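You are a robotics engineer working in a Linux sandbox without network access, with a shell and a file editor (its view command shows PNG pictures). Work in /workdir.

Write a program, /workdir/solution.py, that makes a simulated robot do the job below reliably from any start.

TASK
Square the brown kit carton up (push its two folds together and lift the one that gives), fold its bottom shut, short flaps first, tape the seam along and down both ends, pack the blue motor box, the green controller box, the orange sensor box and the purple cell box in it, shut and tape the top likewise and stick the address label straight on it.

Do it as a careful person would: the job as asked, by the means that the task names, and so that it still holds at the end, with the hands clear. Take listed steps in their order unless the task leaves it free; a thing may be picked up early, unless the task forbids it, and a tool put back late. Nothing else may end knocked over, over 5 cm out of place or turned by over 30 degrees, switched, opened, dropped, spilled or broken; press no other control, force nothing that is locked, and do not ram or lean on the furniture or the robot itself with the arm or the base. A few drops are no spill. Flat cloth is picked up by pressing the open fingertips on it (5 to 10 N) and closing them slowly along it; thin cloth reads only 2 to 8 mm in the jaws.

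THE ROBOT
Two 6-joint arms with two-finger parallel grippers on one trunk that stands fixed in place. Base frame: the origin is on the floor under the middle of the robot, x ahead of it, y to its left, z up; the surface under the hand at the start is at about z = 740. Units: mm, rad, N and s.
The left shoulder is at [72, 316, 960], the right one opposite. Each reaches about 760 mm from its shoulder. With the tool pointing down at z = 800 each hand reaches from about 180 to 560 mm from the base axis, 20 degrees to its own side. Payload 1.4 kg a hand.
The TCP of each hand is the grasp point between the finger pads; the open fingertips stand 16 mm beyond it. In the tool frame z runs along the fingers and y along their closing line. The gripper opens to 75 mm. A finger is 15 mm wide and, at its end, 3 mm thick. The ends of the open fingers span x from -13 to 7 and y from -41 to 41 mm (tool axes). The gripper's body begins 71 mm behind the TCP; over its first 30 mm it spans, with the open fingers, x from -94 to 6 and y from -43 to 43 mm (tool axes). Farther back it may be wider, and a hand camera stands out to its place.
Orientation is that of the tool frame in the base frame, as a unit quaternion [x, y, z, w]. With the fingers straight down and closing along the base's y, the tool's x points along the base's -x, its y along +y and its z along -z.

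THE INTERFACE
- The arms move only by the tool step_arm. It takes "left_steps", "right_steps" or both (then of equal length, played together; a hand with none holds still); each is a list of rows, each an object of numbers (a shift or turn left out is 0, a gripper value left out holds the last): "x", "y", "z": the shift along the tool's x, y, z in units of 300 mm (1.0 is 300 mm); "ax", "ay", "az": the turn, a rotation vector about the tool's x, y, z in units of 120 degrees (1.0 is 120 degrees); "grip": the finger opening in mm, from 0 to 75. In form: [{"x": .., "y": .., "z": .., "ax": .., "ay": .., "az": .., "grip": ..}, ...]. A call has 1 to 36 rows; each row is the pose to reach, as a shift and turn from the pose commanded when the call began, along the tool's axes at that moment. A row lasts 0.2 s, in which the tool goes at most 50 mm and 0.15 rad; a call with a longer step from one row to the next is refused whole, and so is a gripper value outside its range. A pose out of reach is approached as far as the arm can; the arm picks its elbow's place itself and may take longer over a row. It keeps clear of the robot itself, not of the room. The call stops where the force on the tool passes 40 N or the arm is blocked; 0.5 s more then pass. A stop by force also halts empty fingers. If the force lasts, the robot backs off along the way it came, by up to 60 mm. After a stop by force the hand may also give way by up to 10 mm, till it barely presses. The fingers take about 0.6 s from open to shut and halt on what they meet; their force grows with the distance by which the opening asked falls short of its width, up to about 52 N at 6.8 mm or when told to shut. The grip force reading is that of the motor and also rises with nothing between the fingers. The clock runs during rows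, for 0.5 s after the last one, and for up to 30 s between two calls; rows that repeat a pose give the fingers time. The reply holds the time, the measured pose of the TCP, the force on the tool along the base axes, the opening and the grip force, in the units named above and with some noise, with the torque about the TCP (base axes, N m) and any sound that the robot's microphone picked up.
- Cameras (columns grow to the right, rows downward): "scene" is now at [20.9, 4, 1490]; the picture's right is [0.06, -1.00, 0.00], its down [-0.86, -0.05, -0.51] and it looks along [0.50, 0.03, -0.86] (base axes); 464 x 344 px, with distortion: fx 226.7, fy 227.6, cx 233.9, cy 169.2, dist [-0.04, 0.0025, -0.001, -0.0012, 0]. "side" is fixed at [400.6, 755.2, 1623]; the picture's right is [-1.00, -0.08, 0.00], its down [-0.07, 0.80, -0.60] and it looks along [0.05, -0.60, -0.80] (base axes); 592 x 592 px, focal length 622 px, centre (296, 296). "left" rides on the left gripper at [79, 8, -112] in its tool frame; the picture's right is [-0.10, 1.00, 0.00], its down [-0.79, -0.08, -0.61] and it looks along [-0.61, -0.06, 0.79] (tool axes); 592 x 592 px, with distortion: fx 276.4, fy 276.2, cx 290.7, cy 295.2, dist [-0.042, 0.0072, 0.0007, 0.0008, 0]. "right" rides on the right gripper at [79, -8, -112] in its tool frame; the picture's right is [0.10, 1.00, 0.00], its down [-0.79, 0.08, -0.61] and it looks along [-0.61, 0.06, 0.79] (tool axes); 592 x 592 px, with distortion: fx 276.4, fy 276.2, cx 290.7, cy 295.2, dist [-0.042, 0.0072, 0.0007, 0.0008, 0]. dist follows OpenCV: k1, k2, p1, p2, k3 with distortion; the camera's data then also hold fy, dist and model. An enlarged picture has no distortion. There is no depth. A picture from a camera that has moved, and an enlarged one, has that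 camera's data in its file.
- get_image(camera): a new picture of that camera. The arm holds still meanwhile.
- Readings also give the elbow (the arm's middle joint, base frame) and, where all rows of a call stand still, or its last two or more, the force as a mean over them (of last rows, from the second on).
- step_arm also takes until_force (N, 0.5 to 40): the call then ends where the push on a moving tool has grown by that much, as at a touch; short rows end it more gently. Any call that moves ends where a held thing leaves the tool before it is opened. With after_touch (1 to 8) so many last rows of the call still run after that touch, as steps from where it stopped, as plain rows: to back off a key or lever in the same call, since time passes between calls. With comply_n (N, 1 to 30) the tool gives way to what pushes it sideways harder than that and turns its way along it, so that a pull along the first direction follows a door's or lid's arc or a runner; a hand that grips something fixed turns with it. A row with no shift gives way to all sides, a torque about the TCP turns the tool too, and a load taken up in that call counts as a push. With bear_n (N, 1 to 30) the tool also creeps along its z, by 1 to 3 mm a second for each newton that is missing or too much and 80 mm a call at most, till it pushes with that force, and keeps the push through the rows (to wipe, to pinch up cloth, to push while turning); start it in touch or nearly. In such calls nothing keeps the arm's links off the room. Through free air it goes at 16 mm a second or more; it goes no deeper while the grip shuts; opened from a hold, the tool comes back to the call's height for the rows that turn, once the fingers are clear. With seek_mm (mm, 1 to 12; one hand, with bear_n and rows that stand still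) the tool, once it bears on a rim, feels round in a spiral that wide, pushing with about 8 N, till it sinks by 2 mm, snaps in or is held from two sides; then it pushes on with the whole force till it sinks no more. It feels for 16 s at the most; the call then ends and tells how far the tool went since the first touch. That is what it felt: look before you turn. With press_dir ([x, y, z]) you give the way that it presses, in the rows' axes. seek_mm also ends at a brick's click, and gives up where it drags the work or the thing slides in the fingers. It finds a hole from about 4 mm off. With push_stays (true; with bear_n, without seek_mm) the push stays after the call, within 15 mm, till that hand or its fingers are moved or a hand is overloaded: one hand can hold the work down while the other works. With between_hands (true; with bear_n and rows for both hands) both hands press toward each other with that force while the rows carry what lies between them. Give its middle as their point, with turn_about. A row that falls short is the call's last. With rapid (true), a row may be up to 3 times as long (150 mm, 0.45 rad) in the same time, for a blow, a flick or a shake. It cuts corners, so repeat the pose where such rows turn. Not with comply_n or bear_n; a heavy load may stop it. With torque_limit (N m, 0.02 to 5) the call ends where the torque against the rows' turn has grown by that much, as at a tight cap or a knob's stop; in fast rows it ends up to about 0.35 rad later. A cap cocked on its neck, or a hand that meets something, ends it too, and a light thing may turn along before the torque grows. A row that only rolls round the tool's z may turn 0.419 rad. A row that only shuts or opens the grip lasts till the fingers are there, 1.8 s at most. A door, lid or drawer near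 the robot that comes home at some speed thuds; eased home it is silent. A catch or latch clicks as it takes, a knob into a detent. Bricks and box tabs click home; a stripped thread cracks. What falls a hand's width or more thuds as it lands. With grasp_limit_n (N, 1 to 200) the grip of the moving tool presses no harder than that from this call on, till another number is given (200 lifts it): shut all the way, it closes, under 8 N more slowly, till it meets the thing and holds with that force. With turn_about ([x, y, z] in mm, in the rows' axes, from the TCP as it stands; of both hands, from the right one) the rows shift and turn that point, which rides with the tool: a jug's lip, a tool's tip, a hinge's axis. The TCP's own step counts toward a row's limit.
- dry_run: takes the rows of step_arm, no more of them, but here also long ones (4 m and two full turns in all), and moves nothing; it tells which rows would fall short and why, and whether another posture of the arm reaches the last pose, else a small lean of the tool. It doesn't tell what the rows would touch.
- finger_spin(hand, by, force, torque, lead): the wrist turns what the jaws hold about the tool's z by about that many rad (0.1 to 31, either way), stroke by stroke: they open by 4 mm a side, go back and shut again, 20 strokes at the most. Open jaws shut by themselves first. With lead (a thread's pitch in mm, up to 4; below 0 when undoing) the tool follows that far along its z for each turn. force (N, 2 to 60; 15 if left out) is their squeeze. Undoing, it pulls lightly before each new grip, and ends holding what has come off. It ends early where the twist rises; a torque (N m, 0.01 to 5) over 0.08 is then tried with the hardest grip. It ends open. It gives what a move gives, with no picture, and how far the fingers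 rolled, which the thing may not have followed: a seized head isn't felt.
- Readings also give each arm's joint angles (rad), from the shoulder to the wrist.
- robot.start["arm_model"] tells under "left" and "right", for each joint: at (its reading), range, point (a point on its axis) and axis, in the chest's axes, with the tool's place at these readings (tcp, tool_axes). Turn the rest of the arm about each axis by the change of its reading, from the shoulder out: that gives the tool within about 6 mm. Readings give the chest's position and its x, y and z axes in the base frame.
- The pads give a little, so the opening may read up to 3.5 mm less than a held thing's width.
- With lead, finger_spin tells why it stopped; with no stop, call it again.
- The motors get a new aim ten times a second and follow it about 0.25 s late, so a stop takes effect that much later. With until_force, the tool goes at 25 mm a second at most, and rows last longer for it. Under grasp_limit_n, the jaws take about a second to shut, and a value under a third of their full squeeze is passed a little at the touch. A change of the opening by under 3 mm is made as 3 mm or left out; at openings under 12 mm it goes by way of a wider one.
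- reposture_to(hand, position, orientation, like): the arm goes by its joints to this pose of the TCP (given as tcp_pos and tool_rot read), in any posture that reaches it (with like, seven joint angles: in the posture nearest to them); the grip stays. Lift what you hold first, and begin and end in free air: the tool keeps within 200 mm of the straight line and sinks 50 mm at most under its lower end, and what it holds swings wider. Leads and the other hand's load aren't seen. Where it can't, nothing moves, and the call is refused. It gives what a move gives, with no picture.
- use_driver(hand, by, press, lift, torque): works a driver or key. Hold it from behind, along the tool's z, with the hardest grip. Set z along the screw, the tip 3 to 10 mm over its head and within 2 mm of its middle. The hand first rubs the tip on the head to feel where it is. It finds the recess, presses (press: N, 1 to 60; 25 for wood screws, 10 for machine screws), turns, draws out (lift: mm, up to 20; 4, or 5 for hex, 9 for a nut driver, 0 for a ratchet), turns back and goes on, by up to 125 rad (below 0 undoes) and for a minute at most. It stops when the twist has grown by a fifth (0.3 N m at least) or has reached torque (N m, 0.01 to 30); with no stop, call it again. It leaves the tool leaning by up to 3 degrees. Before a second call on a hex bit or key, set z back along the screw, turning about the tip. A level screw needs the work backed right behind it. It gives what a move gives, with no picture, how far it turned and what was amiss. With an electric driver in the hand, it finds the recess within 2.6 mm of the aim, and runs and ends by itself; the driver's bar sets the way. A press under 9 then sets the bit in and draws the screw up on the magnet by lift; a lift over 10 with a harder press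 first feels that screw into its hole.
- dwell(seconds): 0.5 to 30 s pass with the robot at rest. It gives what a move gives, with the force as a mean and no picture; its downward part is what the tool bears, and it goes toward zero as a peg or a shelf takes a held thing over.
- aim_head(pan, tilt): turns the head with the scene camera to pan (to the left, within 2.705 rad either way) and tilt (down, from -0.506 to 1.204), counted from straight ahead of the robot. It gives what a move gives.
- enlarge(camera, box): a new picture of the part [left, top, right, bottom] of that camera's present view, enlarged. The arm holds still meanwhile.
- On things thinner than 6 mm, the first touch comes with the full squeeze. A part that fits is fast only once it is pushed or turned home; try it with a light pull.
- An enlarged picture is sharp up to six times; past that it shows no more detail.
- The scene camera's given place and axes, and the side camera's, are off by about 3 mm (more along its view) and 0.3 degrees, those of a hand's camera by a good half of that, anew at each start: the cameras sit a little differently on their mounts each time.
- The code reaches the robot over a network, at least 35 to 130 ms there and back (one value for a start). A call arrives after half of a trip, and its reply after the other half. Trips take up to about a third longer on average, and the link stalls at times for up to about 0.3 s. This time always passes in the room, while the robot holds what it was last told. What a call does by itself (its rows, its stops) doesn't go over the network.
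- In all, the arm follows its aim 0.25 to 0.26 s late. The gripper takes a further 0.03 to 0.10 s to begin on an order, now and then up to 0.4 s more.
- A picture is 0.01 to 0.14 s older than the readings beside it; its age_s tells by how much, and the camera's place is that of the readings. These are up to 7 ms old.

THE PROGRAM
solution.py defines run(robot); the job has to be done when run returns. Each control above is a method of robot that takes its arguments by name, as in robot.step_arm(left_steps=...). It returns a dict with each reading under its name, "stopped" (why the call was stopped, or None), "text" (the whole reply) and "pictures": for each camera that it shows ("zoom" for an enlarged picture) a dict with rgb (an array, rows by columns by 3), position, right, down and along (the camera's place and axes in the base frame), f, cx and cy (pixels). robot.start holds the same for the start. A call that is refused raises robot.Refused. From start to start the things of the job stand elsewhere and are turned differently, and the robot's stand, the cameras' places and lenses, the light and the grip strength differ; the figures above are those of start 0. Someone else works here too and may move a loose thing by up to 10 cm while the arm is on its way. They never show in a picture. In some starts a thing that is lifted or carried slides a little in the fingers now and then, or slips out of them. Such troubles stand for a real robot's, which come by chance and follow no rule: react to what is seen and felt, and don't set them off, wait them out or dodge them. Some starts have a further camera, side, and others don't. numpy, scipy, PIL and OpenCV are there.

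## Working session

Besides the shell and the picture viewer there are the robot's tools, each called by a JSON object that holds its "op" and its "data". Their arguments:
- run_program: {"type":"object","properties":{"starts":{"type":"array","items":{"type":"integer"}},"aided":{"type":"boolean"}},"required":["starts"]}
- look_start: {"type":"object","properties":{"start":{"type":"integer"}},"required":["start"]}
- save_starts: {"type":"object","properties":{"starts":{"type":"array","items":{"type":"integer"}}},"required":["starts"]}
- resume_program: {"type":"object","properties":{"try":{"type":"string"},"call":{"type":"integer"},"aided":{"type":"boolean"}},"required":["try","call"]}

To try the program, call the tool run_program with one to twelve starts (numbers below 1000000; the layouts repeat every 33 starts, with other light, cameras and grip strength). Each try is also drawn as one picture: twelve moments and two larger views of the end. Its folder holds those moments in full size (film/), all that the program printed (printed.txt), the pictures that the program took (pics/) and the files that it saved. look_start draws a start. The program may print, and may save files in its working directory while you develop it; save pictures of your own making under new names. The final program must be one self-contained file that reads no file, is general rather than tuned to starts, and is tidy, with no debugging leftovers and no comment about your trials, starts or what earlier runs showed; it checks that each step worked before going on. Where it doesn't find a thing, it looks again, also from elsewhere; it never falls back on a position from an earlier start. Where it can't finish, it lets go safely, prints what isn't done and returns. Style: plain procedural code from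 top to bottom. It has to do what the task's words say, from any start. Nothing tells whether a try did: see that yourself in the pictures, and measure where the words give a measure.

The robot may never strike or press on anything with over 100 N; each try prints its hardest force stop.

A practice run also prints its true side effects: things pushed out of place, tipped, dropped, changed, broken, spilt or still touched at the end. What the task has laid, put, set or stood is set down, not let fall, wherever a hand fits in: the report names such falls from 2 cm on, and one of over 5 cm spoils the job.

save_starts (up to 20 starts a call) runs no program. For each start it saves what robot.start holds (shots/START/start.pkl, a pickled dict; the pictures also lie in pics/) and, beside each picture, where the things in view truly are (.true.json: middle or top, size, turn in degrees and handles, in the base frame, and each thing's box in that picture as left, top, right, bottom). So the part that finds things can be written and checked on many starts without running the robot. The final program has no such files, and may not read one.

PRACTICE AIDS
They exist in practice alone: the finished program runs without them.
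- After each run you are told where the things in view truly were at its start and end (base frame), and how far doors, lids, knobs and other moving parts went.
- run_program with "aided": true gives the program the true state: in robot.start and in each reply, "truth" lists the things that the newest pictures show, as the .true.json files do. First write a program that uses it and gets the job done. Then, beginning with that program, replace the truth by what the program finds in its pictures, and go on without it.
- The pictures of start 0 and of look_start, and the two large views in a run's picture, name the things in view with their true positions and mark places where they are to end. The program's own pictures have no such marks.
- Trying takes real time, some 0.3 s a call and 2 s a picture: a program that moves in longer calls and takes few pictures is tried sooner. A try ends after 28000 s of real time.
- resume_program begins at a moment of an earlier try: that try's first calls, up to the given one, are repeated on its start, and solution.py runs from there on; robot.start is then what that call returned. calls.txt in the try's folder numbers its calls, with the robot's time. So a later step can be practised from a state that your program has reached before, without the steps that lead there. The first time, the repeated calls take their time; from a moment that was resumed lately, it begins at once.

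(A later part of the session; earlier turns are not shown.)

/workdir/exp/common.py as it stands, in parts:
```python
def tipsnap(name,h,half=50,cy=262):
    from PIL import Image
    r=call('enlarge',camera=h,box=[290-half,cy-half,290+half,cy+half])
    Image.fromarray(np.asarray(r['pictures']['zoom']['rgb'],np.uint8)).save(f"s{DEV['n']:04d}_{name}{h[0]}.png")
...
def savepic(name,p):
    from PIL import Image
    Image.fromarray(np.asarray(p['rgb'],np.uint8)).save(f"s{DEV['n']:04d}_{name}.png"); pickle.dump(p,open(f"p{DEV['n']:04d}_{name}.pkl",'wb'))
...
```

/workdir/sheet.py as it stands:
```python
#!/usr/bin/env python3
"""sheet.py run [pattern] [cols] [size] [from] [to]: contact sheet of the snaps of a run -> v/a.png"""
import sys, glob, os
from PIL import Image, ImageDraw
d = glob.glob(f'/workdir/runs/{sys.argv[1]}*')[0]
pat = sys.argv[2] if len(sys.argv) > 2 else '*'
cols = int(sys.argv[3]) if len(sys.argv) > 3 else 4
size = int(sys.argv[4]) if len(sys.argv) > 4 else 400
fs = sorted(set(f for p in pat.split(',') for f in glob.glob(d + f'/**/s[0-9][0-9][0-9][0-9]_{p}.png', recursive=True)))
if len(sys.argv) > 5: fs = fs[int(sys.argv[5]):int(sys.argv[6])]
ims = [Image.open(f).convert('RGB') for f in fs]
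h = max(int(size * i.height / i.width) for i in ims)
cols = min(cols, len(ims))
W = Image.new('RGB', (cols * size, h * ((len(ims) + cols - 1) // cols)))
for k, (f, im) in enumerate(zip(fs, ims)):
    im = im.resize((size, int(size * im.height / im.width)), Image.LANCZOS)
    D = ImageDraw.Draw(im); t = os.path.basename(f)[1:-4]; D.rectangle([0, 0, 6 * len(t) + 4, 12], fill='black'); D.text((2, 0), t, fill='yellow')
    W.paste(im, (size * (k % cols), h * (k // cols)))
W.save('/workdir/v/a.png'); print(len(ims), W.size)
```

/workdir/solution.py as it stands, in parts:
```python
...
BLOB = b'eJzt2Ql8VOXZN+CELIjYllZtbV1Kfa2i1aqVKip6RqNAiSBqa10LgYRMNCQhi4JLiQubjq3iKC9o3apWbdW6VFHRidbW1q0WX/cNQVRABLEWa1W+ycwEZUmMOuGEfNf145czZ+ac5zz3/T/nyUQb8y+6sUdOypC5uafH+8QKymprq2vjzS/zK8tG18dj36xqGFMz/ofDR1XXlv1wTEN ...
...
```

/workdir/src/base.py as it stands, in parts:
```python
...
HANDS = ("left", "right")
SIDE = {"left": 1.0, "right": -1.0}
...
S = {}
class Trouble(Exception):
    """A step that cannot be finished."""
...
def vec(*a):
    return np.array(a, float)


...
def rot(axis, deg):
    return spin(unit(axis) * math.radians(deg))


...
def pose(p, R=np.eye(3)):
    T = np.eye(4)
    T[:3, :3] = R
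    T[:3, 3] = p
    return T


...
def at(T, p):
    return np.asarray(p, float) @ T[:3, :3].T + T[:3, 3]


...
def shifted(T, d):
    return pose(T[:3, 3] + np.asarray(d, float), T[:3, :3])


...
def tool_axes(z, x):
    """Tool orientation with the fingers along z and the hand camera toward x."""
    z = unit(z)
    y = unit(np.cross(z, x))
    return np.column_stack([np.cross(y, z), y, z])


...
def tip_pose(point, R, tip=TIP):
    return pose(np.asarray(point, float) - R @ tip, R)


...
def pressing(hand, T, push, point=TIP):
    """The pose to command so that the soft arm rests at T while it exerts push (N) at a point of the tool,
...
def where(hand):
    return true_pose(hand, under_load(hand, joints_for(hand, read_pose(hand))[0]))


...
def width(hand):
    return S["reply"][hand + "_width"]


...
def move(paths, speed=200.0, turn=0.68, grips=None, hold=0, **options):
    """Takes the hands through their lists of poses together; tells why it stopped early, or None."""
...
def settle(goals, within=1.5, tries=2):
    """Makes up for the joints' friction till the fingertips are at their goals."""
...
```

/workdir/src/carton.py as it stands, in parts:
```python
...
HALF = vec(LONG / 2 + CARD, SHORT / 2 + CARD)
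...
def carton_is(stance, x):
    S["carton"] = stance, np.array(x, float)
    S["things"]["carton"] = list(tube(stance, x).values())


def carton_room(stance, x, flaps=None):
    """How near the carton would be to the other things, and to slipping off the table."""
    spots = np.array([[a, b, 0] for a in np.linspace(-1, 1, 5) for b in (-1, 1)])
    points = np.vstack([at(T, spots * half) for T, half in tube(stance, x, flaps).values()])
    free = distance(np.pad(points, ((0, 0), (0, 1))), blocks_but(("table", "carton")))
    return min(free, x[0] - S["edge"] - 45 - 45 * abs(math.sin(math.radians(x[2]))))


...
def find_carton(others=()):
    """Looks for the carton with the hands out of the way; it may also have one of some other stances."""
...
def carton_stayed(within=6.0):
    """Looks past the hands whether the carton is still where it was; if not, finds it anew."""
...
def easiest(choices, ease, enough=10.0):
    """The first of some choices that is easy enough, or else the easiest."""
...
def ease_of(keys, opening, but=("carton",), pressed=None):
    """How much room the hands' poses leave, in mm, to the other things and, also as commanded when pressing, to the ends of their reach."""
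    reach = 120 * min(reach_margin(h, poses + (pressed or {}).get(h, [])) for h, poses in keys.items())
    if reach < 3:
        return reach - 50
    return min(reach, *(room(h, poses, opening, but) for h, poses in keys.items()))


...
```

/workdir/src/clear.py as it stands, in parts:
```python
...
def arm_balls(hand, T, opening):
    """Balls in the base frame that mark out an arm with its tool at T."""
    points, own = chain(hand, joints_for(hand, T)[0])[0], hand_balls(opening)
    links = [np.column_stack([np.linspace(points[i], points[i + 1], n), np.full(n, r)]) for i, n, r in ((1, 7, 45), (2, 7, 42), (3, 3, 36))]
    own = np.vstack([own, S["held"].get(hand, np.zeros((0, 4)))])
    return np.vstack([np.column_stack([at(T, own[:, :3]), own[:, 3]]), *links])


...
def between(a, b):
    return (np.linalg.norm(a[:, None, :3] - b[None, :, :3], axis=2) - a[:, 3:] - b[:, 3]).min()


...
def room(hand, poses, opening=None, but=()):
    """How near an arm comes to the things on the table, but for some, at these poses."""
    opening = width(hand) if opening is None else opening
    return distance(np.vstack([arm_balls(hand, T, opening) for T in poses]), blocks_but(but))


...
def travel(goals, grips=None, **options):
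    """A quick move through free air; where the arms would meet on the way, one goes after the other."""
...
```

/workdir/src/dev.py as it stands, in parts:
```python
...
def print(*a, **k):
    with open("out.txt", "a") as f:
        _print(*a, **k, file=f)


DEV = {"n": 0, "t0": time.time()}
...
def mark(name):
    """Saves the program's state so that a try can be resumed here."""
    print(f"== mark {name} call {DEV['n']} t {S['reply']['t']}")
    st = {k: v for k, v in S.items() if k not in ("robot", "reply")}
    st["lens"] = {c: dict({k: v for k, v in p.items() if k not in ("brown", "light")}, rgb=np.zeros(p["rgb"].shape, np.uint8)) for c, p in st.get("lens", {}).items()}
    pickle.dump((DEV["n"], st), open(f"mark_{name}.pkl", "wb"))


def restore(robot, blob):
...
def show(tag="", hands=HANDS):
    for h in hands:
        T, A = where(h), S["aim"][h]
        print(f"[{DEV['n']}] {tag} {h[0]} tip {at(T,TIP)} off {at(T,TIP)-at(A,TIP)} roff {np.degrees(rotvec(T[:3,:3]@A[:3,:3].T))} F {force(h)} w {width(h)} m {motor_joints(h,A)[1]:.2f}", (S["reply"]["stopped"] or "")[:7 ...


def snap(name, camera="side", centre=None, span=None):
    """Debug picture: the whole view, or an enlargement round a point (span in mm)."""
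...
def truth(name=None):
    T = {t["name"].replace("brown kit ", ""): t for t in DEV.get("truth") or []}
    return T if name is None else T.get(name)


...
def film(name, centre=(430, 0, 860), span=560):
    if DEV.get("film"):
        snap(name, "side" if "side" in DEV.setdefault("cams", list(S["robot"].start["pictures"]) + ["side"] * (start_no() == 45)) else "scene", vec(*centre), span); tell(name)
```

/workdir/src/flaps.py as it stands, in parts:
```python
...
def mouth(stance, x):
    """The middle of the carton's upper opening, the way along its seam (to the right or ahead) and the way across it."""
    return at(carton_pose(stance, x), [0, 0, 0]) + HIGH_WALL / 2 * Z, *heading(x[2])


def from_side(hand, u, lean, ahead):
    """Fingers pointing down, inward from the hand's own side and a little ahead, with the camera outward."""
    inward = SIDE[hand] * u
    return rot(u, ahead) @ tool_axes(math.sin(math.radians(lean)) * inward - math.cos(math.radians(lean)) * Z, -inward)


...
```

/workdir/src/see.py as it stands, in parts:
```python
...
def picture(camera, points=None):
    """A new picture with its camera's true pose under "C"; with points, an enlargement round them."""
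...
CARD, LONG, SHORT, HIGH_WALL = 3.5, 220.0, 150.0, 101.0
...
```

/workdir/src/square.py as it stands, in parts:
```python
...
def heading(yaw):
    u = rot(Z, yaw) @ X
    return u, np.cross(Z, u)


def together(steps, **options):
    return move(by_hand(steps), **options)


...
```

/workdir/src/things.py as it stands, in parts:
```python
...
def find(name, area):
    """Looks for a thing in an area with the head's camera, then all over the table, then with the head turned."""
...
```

```bash
cd /workdir; cat src/dev.py exp/common.py exp/y2.py mk.py dry.py lay.py e2.py
```

```text
# ---------------------------------------------------------------- development only
import pickle, os, json, copy, time
np.set_printoptions(precision=1, suppress=True, linewidth=170)
_call = call
_print = print


def print(*a, **k):
    with open("out.txt", "a") as f:
        _print(*a, **k, file=f)


DEV = {"n": 0, "t0": time.time()}


def call(name, **args):
    r = _call(name, **args)
    DEV["n"] += 1
    DEV["truth"] = r.get("truth", DEV.get("truth"))
    with open("log.txt", "a") as f:
        a = {k: (len(v) if k.endswith("steps") else v) for k, v in args.items()}
        keep = [l for l in r["text"].split("\n") if not l.startswith(("chest", "head", "left_elbow", "right_elbow"))]
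        f.write(f"#{DEV['n']} {name} {a} real {time.time()-DEV['t0']:.1f} stopped={r.get('stopped')} | " + " | ".join(keep) + "\n")
    return r


_move = move


def move(*a, **k):
    out = _move(*a, **k)
    with open("rec.jsonl", "a") as f:
        r = S["reply"]
        f.write(json.dumps({"n": DEV["n"], "t": r["t"], "stop": out, "truth": r.get("truth"), **{h: {"aim": S["aim"][h].tolist(), "T": where(h).tolist(), "F": r[h + "_wrist_force"], "M": r[h + "_torque"], "w": width(h)} for h in HANDS}}) + "\n")
    return out


def mark(name):
    """Saves the program's state so that a try can be resumed here."""
    print(f"== mark {name} call {DEV['n']} t {S['reply']['t']}")
    st = {k: v for k, v in S.items() if k not in ("robot", "reply")}
    st["lens"] = {c: dict({k: v for k, v in p.items() if k not in ("brown", "light")}, rgb=np.zeros(p["rgb"].shape, np.uint8)) for c, p in st.get("lens", {}).items()}
    pickle.dump((DEV["n"], st), open(f"mark_{name}.pkl", "wb"))


def restore(robot, blob):
    import base64, zlib
    n, st = pickle.loads(zlib.decompress(base64.b64decode(blob)))
    S.update(st)
    S.setdefault("places", {}); S.setdefault("load", {}); S.setdefault("held", {}); S.setdefault("things", {"table": [(pose([600, 0, TABLE - 50]), vec(450, 900, 50))]})
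    S["things"]["stand"] = STAND; S.setdefault("heard", ""); S.setdefault("stopped", set())
    S["robot"] = robot
    S["reply"] = robot.start
    DEV["n"] = n


def show(tag="", hands=HANDS):
    for h in hands:
        T, A = where(h), S["aim"][h]
        print(f"[{DEV['n']}] {tag} {h[0]} tip {at(T,TIP)} off {at(T,TIP)-at(A,TIP)} roff {np.degrees(rotvec(T[:3,:3]@A[:3,:3].T))} F {force(h)} w {width(h)} m {motor_joints(h,A)[1]:.2f}", (S["reply"]["stopped"] or "")[:70])


def snap(name, camera="side", centre=None, span=None):
    """Debug picture: the whole view, or an enlargement round a point (span in mm)."""
    from PIL import Image
    if centre is None:
        r = call("get_image", camera=camera)
        p = r["pictures"][camera]
    else:
        c = S.setdefault("devcams", {}).get(camera)
        if c is None or camera in HANDS:
            c = call("get_image", camera=camera)["pictures"][camera]
            c = S["devcams"][camera] = dict({k: v for k, v in c.items() if k != "rgb"}, shape=c["rgb"].shape)
        d = np.asarray(centre, float) - c["position"]
        z = d @ c["along"]
        u, v, half = c["cx"] + c["f"] * (d @ c["right"]) / z, c["cy"] + c["f"] * (d @ c["down"]) / z, c["f"] * span / z / 2
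        H, W = c["shape"][:2]
        hv = half * H / W
        r = call("enlarge", camera=camera, box=[int(max(0, u - half)), int(max(0, v - hv)), int(min(W, u + half)), int(min(H, v + hv))])
        p = r["pictures"]["zoom"]
    Image.fromarray(np.asarray(p["rgb"], np.uint8)).save(f"s{DEV['n']:04d}_{name}.png")
    return p


def truth(name=None):
    T = {t["name"].replace("brown kit ", ""): t for t in DEV.get("truth") or []}
    return T if name is None else T.get(name)


def tell(tag=""):
    T = truth()
    out = []
    for n, t in T.items():
        if "now" in t:
            if abs(t["now"]) > 0.95: out.append(f"{''.join(w[0] for w in n.split()[1:])}={t['now']:.1f}")
    c = T.get("carton")
    print(f"[{DEV['n']}] {tag} carton", c and (c["centre"], c["yaw"], c["tilt"]), " ".join(sorted(out)))


def note(name, thing):
    pickle.dump((thing, {k: v for k, v in S.items() if k != "robot"}, DEV.get("truth")), open(f"n{DEV['n']:04d}_{name}.pkl", "wb"))


def start_no():
    return int(os.getcwd().split("start")[-1].split("_")[0])


def true_carton():
    """(stance, numbers, flaps) from the truth of the panels in view."""
    from scipy.optimize import least_squares
    T = truth(); obs = {}; flaps = dict(S.get("flaps", {})); ang = None
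    for n, t in T.items():
        w = n.split()
        if n == "carton": obs["front"] = t["centre"]
        elif w[0] == "carton" and w[-1] == "wall": obs[w[1]] = t["centre"]; ang = t["now"] if w[1] != "back" else 180 - t["now"]
        elif w[0] == "carton" and w[-1] == "flap":
            k = (w[1], -1 if w[2] == "bottom" else 1); obs[k] = t["centre"]; flaps[k] = t["now"]
    if len(obs) < 3: return None
    c = np.mean(list(obs.values()), 0); best = None
    for st in STANCES:
        for yaw in (-90, 90):
            def f(x):
                B = tube(st, x, flaps)
                return np.concatenate([B[k][0][:3, 3] - v for k, v in obs.items()] + [[0 if ang is None else 3 * (x[3] - ang)]])
            r = least_squares(f, [c[0], c[1], yaw, ang or 90], max_nfev=12)
            if best is None or r.cost < best[0]: best = (r.cost, st, r.x, yaw)
    return best[1], best[2], flaps, math.sqrt(2 * best[0] / len(obs))


def report(stance, x, share):
    t = true_carton() if DEV.get("truth") else None
    print(f"[{DEV['n']}] SEEN {stance} {x} share {share:.2f}", f"TRUE {t[0]} {t[1]} rms {t[3]:.1f} err {x - t[1]}" if t else "")


def report_thing(name, T):
    t = next((t for n, t in truth().items() if n.startswith({"gun": "red tape", "label": "address"}.get(name, name))), None)
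    x = table_numbers(T @ pose([-141.5, 50.5, 0]) if name == "gun" else T)
    print(f"[{DEV['n']}] SEEN {name} {x}", t and (t["centre"], t["yaw"], t["tilt"]))


def film(name, centre=(430, 0, 860), span=560):
    if DEV.get("film"):
        snap(name, "side" if "side" in DEV.setdefault("cams", list(S["robot"].start["pictures"]) + ["side"] * (start_no() == 45)) else "scene", vec(*centre), span); tell(name)
def tipsnap(name,h,half=50,cy=262):
    from PIL import Image
    r=call('enlarge',camera=h,box=[290-half,cy-half,290+half,cy+half])
    Image.fromarray(np.asarray(r['pictures']['zoom']['rgb'],np.uint8)).save(f"s{DEV['n']:04d}_{name}{h[0]}.png")
def look_from(hand,eye,target,tiltdeg=25):
    best=None
    for roll in range(0,360,10):
        R=tool_axes(target-eye,rot(Z,roll)@X+0.3*Z*math.sin(math.radians(roll)))@rot(Y,tiltdeg); T=pose(eye-R@vec(79,0,-112),R)
        m=min(motor_joints(hand,T)[1],0.4); low=at(T,[[0,41,16],[0,-41,16],[-94,0,-90]])[:,2].min()
        sc=m+min(low-830,0)*0.01
        if best is None or sc>best[0]: best=(sc,T)
    return best
def savepic(name,p):
    from PIL import Image
    Image.fromarray(np.asarray(p['rgb'],np.uint8)).save(f"s{DEV['n']:04d}_{name}.png"); pickle.dump(p,open(f"p{DEV['n']:04d}_{name}.pkl",'wb'))
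OFF=vec(4.5,4.5,0)
def gun_truth():
    g=truth('red tape gun'); return pose(vec(*g['centre'])+OFF,rot(Z,g['yaw']))@pose([141.5,-50.5,0])
def grasp(b,x=-200,flip=False):
    b=math.radians(b); return pose([x,33.5,-4],tool_axes(vec(math.sin(b),0,-math.cos(b)),X if flip else -X))
def gun_at(p,s,psi):
    a=math.radians(psi); x=-(math.cos(a)*Z+math.sin(a)*s); z=np.cross(Z,s); return pose(p,np.column_stack([x,np.cross(z,x),z]))
def gunlines():
    def box(c,h):
        pts=CORNERS*h+c; return [pts[[i,j]] for i in range(8) for j in range(i) if np.abs(CORNERS[i]-CORNERS[j]).sum()==2]
    def cyl(c,r,h):
        a=np.linspace(0,2*np.pi,40); return [np.column_stack([c[0]+r*np.cos(a),c[1]+r*np.sin(a),np.full(40,z)]) for z in (-h,h)]
    return box(vec(-234.5,33.5,0),vec(64.5,10,16.5))+cyl((0,0),12,25)+cyl((-107,58.5),54.5,25)+[np.array([[-12,26,-25],[-12,26,25.]])]
def overlay(name,p,lines):
    im=cv2.resize(np.ascontiguousarray(p['rgb'],np.uint8),None,fx=1.5,fy=1.5,interpolation=cv2.INTER_CUBIC)
    for l in lines: cv2.polylines(im,[np.int32((project(p,p['C'],l)*1.5+0.25)*8)],False,(0,255,0),1,cv2.LINE_AA,3)
    cv2.imwrite(f"s{DEV['n']:04d}_{name}.png",im[...,::-1]); pickle.dump(p,open(f"p{DEV['n']:04d}_{name}.pkl",'wb'))
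def gunpic(name,G,cam='scene',pts=None):
    p=picture(cam,at(G,CORNERS*(175,85,30)+(-143,50,0)) if pts is None else pts); overlay(name,p,[at(G,l) for l in gunlines()]); return p
def grip(h,g,hold=0,**o): return move({},grips={h:g},hold=hold,**o)
def gun_now(): return where('right')@inv(S['g2'])
def gun_aim(G,F=0*Z): return pressing('right',G@S['g2'],F,inv(S['g2'])[:3,3])
def gshow(tag,o,s):
    G=gun_now(); A=S['aim']['right']@inv(S['g2']); B=np.column_stack([s,np.cross(Z,s),Z])
    psi=lambda G: math.degrees(math.atan2(-G[:3,0]@s,-G[2,0]))
    t=truth('red tape gun')
    print(f"[{DEV['n']}] {tag} roller {(G[:3,3]-o)@B} psi {psi(G):.1f} roll {math.degrees(math.asin(G[2,2])):.1f} aim-at {(A[:3,3]-G[:3,3])@B} F {force('right')@B} w {width('right')}",S['reply']['stopped'] or '',[l for l in S['reply']['text'].split('\n') if 'sound' in l or 'hear' in l])
def views(name,c,span=260,cams=('side','scene')):
    for cam in cams: snap(name+cam[:2],cam,c,span)
def pinch(alpha,pitch,cam):
    d=rot(Z,alpha)@X; z=math.cos(math.radians(pitch))*d-math.sin(math.radians(pitch))*Z
    return tip_pose(vec(-41,-np.clip(alpha/45,-1,1)*20,0),tool_axes(z,cam*np.cross(Z,d)))
def ls(tag,c=None):
    c=at(where('right'),[0,0,50]) if c is None else c
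    snap(tag,'side',c,220); t=truth('address label'); savepic(tag+'h',picture('right')); show(tag,['right']); print('   label',t and (t['centre'],t['yaw'],t['tilt'],t['size']),S['heard'],S['reply']['right_finger_force'])
def run(robot):
    restore(robot,BLOB)
    L=find('label',(300,700,-640,-320))
    T=L@pinch(0,30,1); back=-L[:3,0]
    travel({'right':shifted(T,40*back+40*Z)},grips={'right':30})
    move({'right':shifted(T,30*back)},speed=100); settle({'right':shifted(T,30*back)},1.0)
    move({'right':shifted(S['aim']['right'],-30*back)},speed=80); settle({'right':T}); ls('at')
    move({},grips={'right':0},grasp_limit_n=20); ls('pinched')
    move({'right':shifted(T,20*back+10*Z)},speed=50); ls('pull')
    move({'right':shifted(T,40*back+90*Z)},speed=70); ls('up'); snap('up','scene',at(where('right'),[0,0,50]),220)
    S['lab']=L,T; mark('label')
#!/usr/bin/env python3
"""mk.py exp.py [try mark]: builds solution.py from src parts + an experiment; with a mark, embeds the saved state as BLOB."""
import sys, glob, base64, zlib, pickle, os
parts = [p for p in open('/workdir/src/ORDER').read().split()]
txt = ''.join(open('/workdir/src/' + p).read() for p in parts)
txt += open('/workdir/src/dev.py').read() + '\n' + open('/workdir/exp/common.py').read()
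if len(sys.argv) > 2:
    d = glob.glob(f'/workdir/runs/{sys.argv[2]}*')[0]
    f = glob.glob(d + f'/**/mark_{sys.argv[3]}.pkl', recursive=True)[0]
    raw = open(f, 'rb').read()
    print('resume', os.path.basename(d), 'call', pickle.loads(raw)[0])
    txt += f'\nBLOB = {base64.b64encode(zlib.compress(raw))!r}\n'
else:
    txt += '\nBLOB = None\n'
txt += '\n' + open(sys.argv[1]).read()
compile(txt, 'solution.py', 'exec')
open('/workdir/solution.py', 'w').write(txt)
#!/usr/bin/env python3
"""dry.py: runs solution.py (with a BLOB) on an ideal robot; prints the least reach margin of each call."""
import runpy, numpy as np, os, sys, pickle, zlib, base64, math
from scipy.spatial.transform import Rotation
os.makedirs('/tmp/dry',exist_ok=True); os.chdir('/tmp/dry')
for f in os.listdir('.'): os.remove(f)
g={'__name__':'sol'}; exec(compile(open('/workdir/solution.py').read(),'solution.py','exec'),g)
n,st=pickle.loads(zlib.decompress(base64.b64decode(g['BLOB'])))
class R:
    class Refused(Exception): pass
    def __init__(s): s.T={h:st['sent'][h].copy() for h in g['HANDS']}; s.w={h:75. for h in s.T}; s.t=0; s.start=s.reply(); s.n=0
    def reply(s):
        r={'t':s.t,'stopped':None,'text':'heard: rip snap','pictures':{}}
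        for h,T in s.T.items(): r.update({h+'_tcp_pos':T[:3,3].tolist(),h+'_tool_rot':Rotation.from_matrix(T[:3,:3]).as_quat().tolist(),h+'_wrist_force':[0,0,0],h+'_torque':[0,0,0],h+'_width':s.w[h],h+'_finger_force':0})
        return r
    def held(s,h):
        p=s.T[h][:3,3]; P=g['S']['places']
        for n,(half,*_) in g['BOXES'].items():
            if n in g['S']['things'] and np.linalg.norm(P[n][:3,3]-p)<45: return 2*half[1]-1
        return 22 if p[2]<790 else 3
    def step_arm(s,**k):
        out=[]
        for h in s.T:
            rows=k.get(h+'_steps')
            if not rows: continue
            P=[s.T[h]@g['pose'](np.array([r['x'],r['y'],r['z']])*300,g['spin'](np.array([r['ax'],r['ay'],r['az']])*math.radians(120))) for r in rows]
            gaps=[g['gap'](a,b) for a,b in zip([s.T[h]]+P,P)]; f=3 if k.get('rapid') else 1
            assert max(d for d,a in gaps)<=50*f and max(a for d,a in gaps)<=0.15*f,('too long',h,max(d for d,a in gaps),max(a for d,a in gaps))
            q,m=min((g['joints_for'](h,T) for T in P),key=lambda c:c[1]); s.T[h]=P[-1]; s.w[h]=rows[-1].get('grip',s.w[h]); nr=len(rows)
            if s.w[h]==0 and 'grasp_limit_n' in k: s.w[h]=s.held(h)
            if m<0.06 or '-v' in sys.argv: out.append(f"{h[0]} m {m:.2f} q {np.degrees(q).round()}")
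        s.t+=0.2*nr+0.5
        if out: print(g['DEV']['n']+1,*out)
        return s.reply()
    def __getattr__(s,name): return lambda **k: s.reply()
for name in ('film','survey','find_easel','snap','tipsnap','views','tell','show','gshow','gunpic','mark','note','settle'): g[name]=lambda *a,**k: None
g['find_carton']=lambda *a,**k:g['travel'](g['PARK']); g['carton_stayed']=lambda *a:True; g['look_closely']=lambda *a:0; g['gun_in_hand']=lambda h:None; g['find']=lambda n,a:g['it_is'](n,g['S']['places'][n])
g['print']=print; g['picture']=lambda *a,**k: None; g['gun_truth']=lambda: g['pose']([428,-266,769],g['rot']([0,0,1],60))@g['pose']([141.5,-50.5,0]); g['truth']=lambda *a: {}
r=R()
try: g['run'](r); print('dry ok, t %.0f'%r.t)
except g['Trouble'] as e:
    import traceback; print('TROUBLE',e,[ (f.name,f.line[:70]) for f in traceback.extract_tb(e.__traceback__)[1:3]])
from lib import *
A=pickle.load(open('/workdir/v/all.pkl','rb'))
def blank():
    S['error']={h:np.zeros(12) for h in HANDS}; S['load'],S['held'],S['places'],S['flaps']={},{},{},{}
    S['things']={"table": [(pose([600, 0, TABLE - 50]), vec(450, 900, 50))],"stand":STAND}
    S['reply']={h+'_width':40 for h in HANDS}; S['aim']=dict(PARK)
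def layout(k):
    blank(); L=A[k]; r=np.random.default_rng(k)
    f=L['address label']; it_is('label',pose(f['centre'],rot(Z,f['yaw']+90)))
    g=L.get('red tape gun') or {'centre':[f['centre'][0]-55+r.uniform(-25,25),f['centre'][1]+160+r.uniform(-10,25),769],'yaw':r.uniform(-7,8)}
    it_is('gun',pose(g['centre'],rot(Z,g['yaw']))@pose([141.5,-50.5,0]))
    for n in L:
        if n.endswith(' box') and 'goal' not in n: it_is(n.split()[0],pose(L[n]['centre'],rot(Z,L[n]['yaw']+90)))
    note_board()
    if os.path.exists('/workdir/v/edges.pkl'):
        E,F=pickle.load(open('/workdir/v/edges.pkl','rb')); S['edge']=E[k]; S['things']['easel']=F[k]
        foot=at(F[k][0][0],[-20,0,-150])[0]
        if foot>E[k]+440: S['things']['easel']=[(shifted(F[k][0][0],(E[k]+400-foot)*X),F[k][0][1])]
    c=L.get('brown kit carton') or {'centre':[450,60,742],'yaw':-90}
    return on_table([*c['centre'][:2],c['yaw']])
from lay import *
def pinch(alpha,pitch,cam):
    return tip_pose(vec(-43,-np.clip(alpha/45,-1,1)*20,0),rot(Y,pitch)@rot(Z,alpha)@tool_axes(X,cam*Y))
AL=(-40,-20,0,15,30,45,60)
res={}
for k in range(33):
    layout(k); L=S['places']['label']
    for a,p,c in itertools.product(AL,(15,25,35,45,55),(1,-1)):
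        T=L@pinch(a,p,c); back=shifted(T,-30*L[:3,0]); out=shifted(T,L[:3,:3]@vec(-40,0,90))
        m=120*reach_margin('right',[T,back,out])
        S['things']['label']=[(L@FEEDER[0],FEEDER[1])]
        res[k,a,p,c]=min(m,room('right',[T,back,out],24,['label']), 12+room('right',[T],24))
for c in (1,-1):
    print('feeder cam',c)
    for p in (15,25,35,45,55):
        print(p,[int(sum(res[k,a,p,c]>4 for k in range(33))) for a in AL])
blank(); S['flaps']={(w,e):90 for w in WALLS for e in (-1,1)}
for cy,half in itertools.product((-50,20,95),(-1,1)):
  x=vec(430,cy,-22,90); carton_is('upright',x); o,u,w=mouth('upright',x)
  P=pose(o+half*33*w+6*Z,rot(Z,x[2]))
  print('carton',cy,half)
  for c in (1,-1):
    for p in (20,30,40):
        out=[]
        for a in AL:
            T=P@pinch(a,p,c); ways=[T,shifted(T,35*u+100*Z),shifted(T,-35*u)]
            out.append((round(120*reach_margin('right',ways)),round(room('right',ways,6))))
        print('  ',c,p,out)
```

```bash
cd /workdir; cat > src/label.py <<'EOF'


# ---------------------------------------------------------------- the label

PINCH, FREE = -42.0, 98.0


def label_hold(slant, pitch):
    """The tool's pose in the label's frame, with one finger over and one under its near end."""
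    return tip_pose(vec(PINCH, -0.4 * slant, 0), rot(Y, pitch) @ rot(Z, slant) @ tool_axes(X, Y))


def pinch_ease(how):
    ways = [S["places"]["label"] @ pose(d) @ label_hold(*how) for d in ((0, 0, 0), (-30, 0, 0), (-40, 0, 90))]
    return min(ease_of({"right": ways}, 30, ["label"]), 12 + room("right", ways[:1], 30))


def label_place(x):
    """Where the label belongs: on the top's right half, along the seam."""
    o, u, w = mouth("upright", x)
    return pose(o - 35 * w + CARD / 2 * Z, rot(Z, x[2]))


def laying(x, how, angle, up=0.0):
    """The tool's pose while the label slopes down at an angle from the fingers to the place of its far end."""
    lift = rot(Y, angle) @ vec(-FREE, 0, 0) + (FREE, 0, up)
    return label_place(x) @ pose(lift) @ label_hold(how[0], np.interp(angle, (0, 45), (25, 30)))


def on_label(x, along, across, push, up=0.0):
    """The shut left fingertips on a spot of the label."""
    T = tip_pose(at(label_place(x), (along, across, up)), from_side("left", rot(Z, -62) @ X, 30, 0))
    return pressing("left", T, -push * Z)


def laying_ease(x, how):
    right = [laying(x, how, 45, 30), laying(x, how, 3), shifted(laying(x, how, 3, 10), -40 * heading(x[2])[0])]
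    spots = [(along, across) for along in (-50, 50) for across in (-27, 27)]
    return ease_of({"right": right, "left": [on_label(x, *spot, 0, 50) for spot in spots]}, 10, pressed={"left": [on_label(x, *spot, 7) for spot in spots]})


def turn_carton(goal):
    """Turns and slides the shut carton between two fingertips on its long walls."""
    stance, x = S["carton"]

    def beside(t, gap=0.0, push=0.0, up=0.0):
        now = x + t * (goal - x)
        o, u, w = mouth(stance, now)
        spot = (HALF[1] + 3 + gap) * w - np.clip(goal[2] - x[2], -30, 30) * u
        return {h: pressing(h, tip_pose(o + SIDE[h] * spot + (up - 22) * Z, from_side(h, rot(Z, 0.4 * now[2] - 90 + 12 * SIDE[h]) @ X, 48, 0)),
                            -SIDE[h] * push * w) for h in HANDS}

    travel(beside(0, 25, 0, 50), grips={h: 0 for h in HANDS})
    if not carton_stayed(10):
        return
    together([beside(0, 22), beside(0), beside(0, 0, 4)], speed=90); show('squeezed'); film('sq')
    together([beside(t, 0, 4) for t in np.linspace(0, 1, 7)[1:]], speed=90); show('turned'); film('tu')
    together([beside(1), beside(1, 22), beside(1, 30, 0, 50)], speed=110)
    carton_is(stance, goal)
    find_carton()


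def face_carton(how):
    """Turns the shut carton till the right hand can lay the label along it."""
    x = S["carton"][1]
    carton_is("upright", x - vec(0, 0, 180 * round((x[2] - 20) / 180), 0))

    def ease(x):
        return min(carton_room("upright", x), laying_ease(x, how))

    places = [vec(a, b, yaw, 90) for yaw in (30, 40, 50, 60) for a in (420, 400, 440) for b in (20, -10, 50)]
    best, goal = easiest(places, ease, 16)
    print('face', goal, best)
    for _ in range(4):
        if ease(S["carton"][1]) > min(6, best - 5):
            return
        turn_carton(goal)
    if laying_ease(S["carton"][1], how) < -30:
        raise Trouble("I can't turn the carton to where I can label it")


def take_label(how):
    """Pinches the label's near end and peels it off the feeder."""
    L = S["places"]["label"]

    def hold(back, up=0.0):
        return L @ pose([-back, 0, up]) @ label_hold(*how)

    travel({"right": hold(40, 40)}, grips={"right": 30})
    move({"right": hold(30)}, speed=100)
    settle({"right": hold(30)}, 1.0)
    move({"right": shifted(S["aim"]["right"], 30 * L[:3, 0])}, speed=80)
    settle({"right": hold(0)})
    move({}, grips={"right": 0}, grasp_limit_n=20); show('pinched', ['right'])
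    move({"right": hold(20, 10)}, speed=50)
    move({"right": hold(40, 90)}, speed=70)
EOF
sed -i 's/pack.py/pack.py label.py/' src/ORDER; cat src/ORDER
cat > exp/z1.py <<'EOF'
def ls(tag,c=None,span=260):
    c=at(where('right'),[0,0,50]) if c is None else c
    snap(tag,'side',c,span); t=truth('address label'); show(tag); print('   label',t and (t['centre'],t['yaw'],t['tilt'],t['size']),S['heard'])
def run(robot):
    restore(robot,BLOB); DEV['film']=True
    L=find('label',(300,700,-640,-320))
    score,how=easiest([(s,p) for p in (25,33,41,49) for s in (15,30,0)],pinch_ease,6); print('how',how,score)
    face_carton(how); S['how']=how; mark('faced')
    take_label(how); ls('up')
    x=S['carton'][1]
    travel({'right':laying(x,how,45,35)},hold=1); settle({'right':laying(x,how,45,35)}); ls('hover'); snap('hover','scene',at(where('right'),[0,0,50]),260); savepic('hoverh',picture('right')); print(label_place(x)[:3,3],x)
    mark('hover')
EOF
./mk.py exp/z1.py 084 home && ./dry.py -v | tail -30
```

```text
base.py clear.py see.py cal.py carton.py things.py square.py turn.py flaps.py tape.py pack.py label.py
resume 084_start45 call 480
how (15, 25) 25.0
face [420.  20.  30.  90.] 25.0
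481 l m 0.29 q [-44.   1. 105.  71.  86. -58.] r m 0.25 q [-42.   3. 104.  74.  88. -48.]
482 l m 0.48 q [ -0.  28. 103.  45.  44. -90.] r m 0.99 q [ 29.  27. 118.  -4.  62. -30.]
483 l m 0.55 q [ 30.   8. 144. -22.  64. -29.] r m 0.60 q [ 21.  46.  82.  35.  42. -63.]
484 l m 0.46 q [ 27.   5. 149. -17.  63. -31.] r m 0.45 q [ 16.  44.  73.  49.  44. -69.]
485 l m 0.23 q [-50.  -3. 106.  75.  92. -53.] r m 0.15 q [-48.   1. 103.  79.  90. -49.]
486 r m 0.25 q [-48.   3. 105.  73.  87. -43.]
487 r m 0.62 q [-44.  36. 128. -28.  38.  60.]
488 r m 0.65 q [-41.  44. 123. -34.  39.  62.]
489 r m 0.67 q [-40.  45. 121. -33.  41.  64.]
490 r m 0.65 q [-42.  41. 125. -32.  39.  62.]
491 r m 0.62 q [-44.  24. 126. -14.  37.  59.]
   label {} heard: snapheard: rip snapheard: rip snapheard: rip snapheard: rip snapheard: rip snapheard: rip snapheard: rip snapheard: rip snapheard: rip snapheard: rip snapheard: rip snap
492 r m 0.57 q [ 23.  10. 132. -18.  69.  85.]
   label {} heard: snapheard: rip snapheard: rip snapheard: rip snapheard: rip snapheard: rip snapheard: rip snapheard: rip snapheard: rip snapheard: rip snapheard: rip snapheard: rip snapheard: rip snapTraceback (most recent call last):
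  File "/workdir/./dry.py", line 40, in <module>
    try: g['run'](r); print('dry ok, t %.0f'%r.t)
         ~~~~~~~~^^^
  File "solution.py", line 2089, in run
    travel({'right':laying(x,how,45,35)},hold=1); settle({'right':laying(x,how,45,35)}); ls('hover'); snap('hover','scene',at(where('right'),[0,0,50]),260); savepic('hoverh',picture('right')); print(label_place(x)[:3,3],x)
                                                                                                                                                             ~~~~~~~^^^^^^^^^^^^^^^^^^^^^^^^^^^
  File "solution.py", line 2046, in savepic
    Image.fromarray(np.asarray(p['rgb'],np.uint8)).save(f"s{DEV['n']:04d}_{name}.png"); pickle.dump(p,open(f"p{DEV['n']:04d}_{name}.pkl",'wb'))
                               ~^^^^^^^
TypeError: 'NoneType' object is not subscriptable
```

{"op": "resume_program", "data": {"try": "084_start45", "call": 480, "aided": true}}

```text
start 45: the program ran to its end; ended at 722 s after 28 calls; force stops 0; side effects: camp label is still touched; picture: runs/088_start45/film.png
truly, at the start (base frame, mm): brown kit carton middle [479.0, 34.0, 742.0], turned -90.0 degrees; blue motor box middle [431.0, 501.0, 762.0], turned -42.0 degrees; brown kit carton inside top [435.0, 34.0, 818.0], turned -90.0 degrees; green controller box middle [499.0, 429.0, 759.0], turned -49.0 degrees; orange sensor box middle [354.0, 425.0, 760.0], turned -51.0 degrees; purple cell box middle [424.0, 353.0, 759.0], turned -40.0 degrees; address label middle [529.0, -450.0, 815.0], turned -90.0 degrees; red tape gun middle [476.0, -295.0, 769.0], turned 0.0 degrees; label feeder middle [555.0, -450.0, 777.0], turned -90.0 degrees; brown kit carton right bottom flap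 middle [394.0, -151.0, 744.0], turned to -0.0 degrees (shut 90.0, open 0.0); order board middle [425.0, 425.0, 744.0], turned -45.0 degrees; brown kit carton back bottom flap middle [390.0, -116.0, 751.0], turned to 0.0 degrees (shut 90.0, open 0.0); brown kit carton right wall middle [479.0, -151.0, 744.0], turned to 2.0 degrees (shut 90.0, open 0.0); brown kit carton back wall middle [479.0, -116.0, 751.0], turned to 178.0 degrees (shut 90.0, open 0.0); brown kit carton back top flap middle [568.0, -116.0, 751.0], turned to 0.0 degrees (shut 90.0, open 0.0)
truly, at the end (base frame, mm): brown kit carton middle [407.0, 103.0, 792.0], turned 36.0 degrees; address label middle [491.0, 24.0, 920.0], turned -55.0 degrees; brown kit carton back top flap middle [480.0, 14.0, 843.0], turned to 90.3 degrees (shut 90.0, open 0.0); brown kit carton left top flap middle [394.0, 1.0, 835.0], turned to 95.8 degrees (shut 90.0, open 0.0); brown kit carton front top flap middle [429.0, 73.0, 843.0], turned to 90.2 degrees (shut 90.0, open 0.0); brown kit carton right top flap middle [515.0, 86.0, 838.0], turned to 92.2 degrees (shut 90.0, open 0.0); brown kit carton back wall middle [503.0, -17.0, 792.0], turned to 92.5 degrees (shut 90.0, open 0.0); brown kit carton left wall middle [365.0, -23.0, 792.0], turned to 87.5 degrees (shut 90.0, open 0.0); brown kit carton right wall middle [545.0, 110.0, 792.0], turned to 87.5 degrees (shut 90.0, open 0.0); order board middle [425.0, 425.0, 744.0], turned -45.0 degrees; red tape gun middle [479.0, -296.0, 769.0], turned 0.0 degrees; kit carton leaflet middle [795.0, -15.0, 873.0], turned -90.0 degrees
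truly, parts that move: brown kit carton right bottom flap turns from 90 (shut) to 0 (open) degrees: -0 at the start, -0 to -0 on the way, -0 at the end; brown kit carton back bottom flap turns from 90 (shut) to 0 (open) degrees: 0 at the start, 0 to 0 on the way, 0 at the end; brown kit carton right wall turns from 90 (shut) to 0 (open) degrees: 2 at the start, 2 to 87.5 on the way, 87.5 at the end; brown kit carton back wall turns from 90 (shut) to 0 (open) degrees: 178 at the start, 92.5 to 178 on the way, 92.5 at the end; brown kit carton back top flap turns from 90 (shut) to 0 (open) degrees: 0 at the start, 0 to 90.3 on the way, 90.3 at the end; brown kit carton left wall turns from 90 (shut) to 0 (open) degrees: 87.5 at the start, 87.5 to 87.5 on the way, 87.5 at the end; brown kit carton left top flap turns from 90 (shut) to 0 (open) degrees: 95.8 at the start, 95.8 to 95.8 on the way, 95.8 at the end; brown kit carton front top flap turns from 90 (shut) to 0 (open) degrees: 90.2 at the start, 90.2 to 90.2 on the way, 90.2 at the end
```

```bash
cd /workdir; cat runs/088_start45/out.txt; ./sheet.py 088 '*' 3 480
```

```text
[483] SEEN label [ 534.5 -447.8    0.4] ([529.0, -450.0, 815.0], -90.0, 0)
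how (15, 25) 25.0
face [420.  20.  30.  90.] 25.0
[485] stayed [ 0.  -0.2 -0.1 -0.1] 113/115
[486] squeezed l tip [429.1 177.5 821.6] off [ 8.7 12.2 -2.9] roff [ 2.4 -1.5  1. ] F [ 1.6  2.6 -0.8] w 0.0 m 0.58 
[486] squeezed r tip [430.6  13.5 830.2] off [ -5.3 -13.6 -11.5] roff [-2.4  2.5 -1.3] F [-4.3 -5.   1.3] w 0.0 m 1.04 
[487] sq carton ([448.0, 167.0, 792.0], -15.0, 90) btf=90.3 bw=92.5 ftf=90.2 ltf=95.8 lw=87.5 rtf=92.2 rw=87.5
[488] turned l tip [355.6  73.7 823.1] off [-13.   13.9 -16.8] roff [3.1 4.4 0.9] F [2.2 1.3 0.2] w 0.0 m 0.52 
[488] turned r tip [486.2 -30.8 824.1] off [ 17.3 -13.3  -0.4] roff [-2.6 -3.2 -2.2] F [-4.2 -3.5  0.3] w 0.0 m 0.59 
[489] tu carton ([407.0, 103.0, 792.0], 36.0, 90) btf=90.3 bw=92.5 ftf=90.2 ltf=95.8 lw=87.5 rtf=92.2 rw=87.5
[492] SEEN upright [456.6  45.7  36.5  88.7] share 0.96 
== mark faced call 492 t 700.8
[499] pinched r tip [ 494.7 -453.3  826.4] off [ 2.9 -0.1 14.1] roff [-0.4 -3.   1.5] F [ 0.7 -1.   1.4] w 0.2 m 0.67 
[502] up l tip [195.  499.  968.8] off [ 2.  -1.  -0.2] roff [-0.2 -0.1 -0.2] F [ 0.3 -1.6  0.1] w 0.0 m 0.20 
[502] up r tip [ 454.7 -452.3  901.9] off [ 2.2  2.  -3.1] roff [-0.2  0.3 -0.3] F [ 1.1 -0.6 -1.9] w 0.2 m 0.61 
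   label ([483.0, -449.0, 874.0], -91.0, 39, [76.0, 114.0, 0.0]) heard: snap
[506] hover l tip [195.  499.1 968.8] off [ 2.  -0.9 -0.2] roff [-0.2 -0.1 -0.2] F [-0.3 -0.5 -0.2] w 0.0 m 0.20 
[506] hover r tip [474.2   4.3 949.1] off [-2.1  1.2  4.5] roff [ 0.3 -0.3 -0.2] F [0.1 1.  1.5] w 0.2 m 0.63 
   label ([491.0, 24.0, 920.0], -55.0, 43, [76.0, 114.0, 0.0]) heard: snap
[477.4  17.6 844.5] [456.6  45.7  36.5  88.7]
== mark hover call 508 t 720.8
6 (1440, 960)
```

View /workdir/v/a.png

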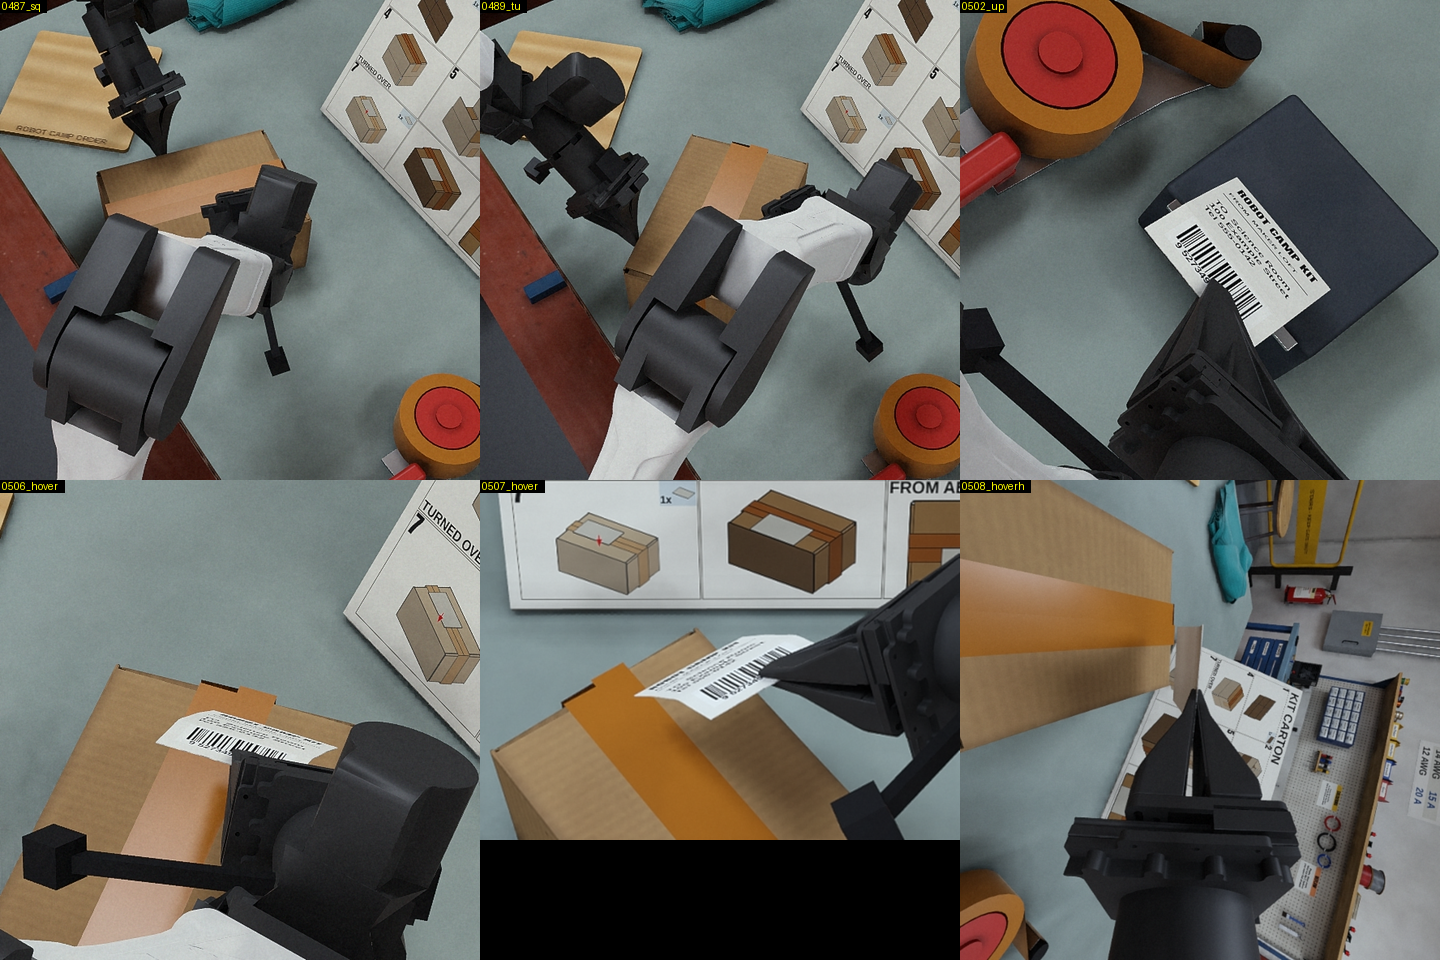

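```bash
cd /workdir; cat > exp/z2.py <<'EOF'
def ls(tag,c=None,span=200):
    c=label_place(S['carton'][1])[:3,3]+15*Z
    snap(tag,'scene',c,span); t=truth('address label'); show(tag); print('   label',t and (t['centre'],t['yaw'],t['tilt'],t['size']),S['heard'], 'apart %.0f'%between(*(arm_balls(h,where(h),width(h)) for h in HANDS)))
def run(robot):
    restore(robot,BLOB); DEV['film']=True; S['heard']=''
    x=S['carton'][1]; how=S['how']; u,w=heading(x[2])
    move({'right':laying(x,how,45,8)},speed=60); settle({'right':laying(x,how,45,8)}); ls('near'); tipsnap('near','right',150,240)
    trim=S['aim']['right'][:3,3]-laying(x,how,45,8)[:3,3]
    move({'right':[shifted(laying(x,how,a),trim) for a in (43,35,25)]},speed=60); ls('half'); tipsnap('half','right',150,240)
    move({'right':[shifted(laying(x,how,a),trim) for a in (15,8,3)]},speed=60); settle({'right':laying(x,how,3)}); ls('down'); tipsnap('down','right',150,240)
    travel({'left':on_label(x,45,0,0,50)})
    move({'left':[on_label(x,45,0,0,8),on_label(x,45,0,6),on_label(x,10,0,6)]},speed=60); ls('pressed')
    mark('pressed')
    move({},grips={'right':8}); ls('opened'); tipsnap('opened','right',150,240)
    T=S['aim']['right']
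    move({'right':shifted(T,-30*u)},speed=40); ls('back'); tipsnap('back','right',150,240)
    move({'right':shifted(T,-70*u+40*Z)},speed=100); ls('away')
    mark('away')
EOF
./mk.py exp/z2.py 088 hover
```

```text
resume 088_start45 call 508
```

{"op": "resume_program", "data": {"try": "088_start45", "call": 508, "aided": true}}

```text
start 45: the program ran to its end; ended at 742 s after 23 calls; force stops 0; side effects: camp label is still touched; picture: runs/089_start45/film.png
truly, at the start (base frame, mm): brown kit carton middle [479.0, 34.0, 742.0], turned -90.0 degrees; blue motor box middle [431.0, 501.0, 762.0], turned -42.0 degrees; brown kit carton inside top [435.0, 34.0, 818.0], turned -90.0 degrees; green controller box middle [499.0, 429.0, 759.0], turned -49.0 degrees; orange sensor box middle [354.0, 425.0, 760.0], turned -51.0 degrees; purple cell box middle [424.0, 353.0, 759.0], turned -40.0 degrees; address label middle [529.0, -450.0, 815.0], turned -90.0 degrees; red tape gun middle [476.0, -295.0, 769.0], turned 0.0 degrees; label feeder middle [555.0, -450.0, 777.0], turned -90.0 degrees; brown kit carton right bottom flap middle [394.0, -151.0, 744.0], turned to -0.0 degrees (shut 90.0, open 0.0); order board middle [425.0, 425.0, 744.0], turned -45.0 degrees; brown kit carton back bottom flap middle [390.0, -116.0, 751.0], turned to 0.0 degrees (shut 90.0, open 0.0); brown kit carton right wall middle [479.0, -151.0, 744.0], turned to 2.0 degrees (shut 90.0, open 0.0); brown kit carton back wall middle [479.0, -116.0, 751.0], turned to 178.0 degrees (shut 90.0, open 0.0); brown kit carton back top flap middle [568.0, -116.0, 751.0], turned to 0.0 degrees (shut 90.0, open 0.0)
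truly, at the end (base frame, mm): brown kit carton middle [405.0, 101.0, 792.0], turned 36.0 degrees; address label middle [473.0, 14.0, 846.0], turned -55.0 degrees; brown kit carton right top flap middle [514.0, 83.0, 838.0], turned to 92.1 degrees (shut 90.0, open 0.0); brown kit carton back top flap middle [479.0, 11.0, 843.0], turned to 90.3 degrees (shut 90.0, open 0.0); brown kit carton front top flap middle [428.0, 70.0, 843.0], turned to 90.2 degrees (shut 90.0, open 0.0); brown kit carton left top flap middle [393.0, -2.0, 835.0], turned to 95.8 degrees (shut 90.0, open 0.0); brown kit carton left wall middle [363.0, -26.0, 792.0], turned to 87.5 degrees (shut 90.0, open 0.0); brown kit carton back wall middle [501.0, -19.0, 792.0], turned to 92.5 degrees (shut 90.0, open 0.0); brown kit carton right wall middle [544.0, 107.0, 792.0], turned to 87.5 degrees (shut 90.0, open 0.0); brown kit carton left bottom flap middle [393.0, -2.0, 745.0], turned to 89.7 degrees (shut 90.0, open 0.0); red tape gun middle [479.0, -296.0, 769.0], turned 0.0 degrees; kit carton leaflet middle [795.0, -15.0, 873.0], turned -90.0 degrees; order board middle [425.0, 425.0, 744.0], turned -45.0 degrees; label feeder middle [555.0, -450.0, 777.0], turned -90.0 degrees
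truly, parts that move: brown kit carton right bottom flap turns from 90 (shut) to 0 (open) degrees: -0 at the start, -0 to -0 on the way, -0 at the end; brown kit carton back bottom flap turns from 90 (shut) to 0 (open) degrees: 0 at the start, 0 to 0 on the way, 0 at the end; brown kit carton right wall turns from 90 (shut) to 0 (open) degrees: 2 at the start, 2 to 87.5 on the way, 87.5 at the end; brown kit carton back wall turns from 90 (shut) to 0 (open) degrees: 178 at the start, 92.5 to 178 on the way, 92.5 at the end; brown kit carton back top flap turns from 90 (shut) to 0 (open) degrees: 0 at the start, 0 to 90.3 on the way, 90.3 at the end; brown kit carton left wall turns from 90 (shut) to 0 (open) degrees: 87.5 at the start, 87.5 to 87.5 on the way, 87.5 at the end; brown kit carton left top flap turns from 90 (shut) to 0 (open) degrees: 95.8 at the start, 95.8 to 95.8 on the way, 95.8 at the end; brown kit carton front top flap turns from 90 (shut) to 0 (open) degrees: 90.2 at the start, 90.2 to 90.2 on the way, 90.2 at the end
```

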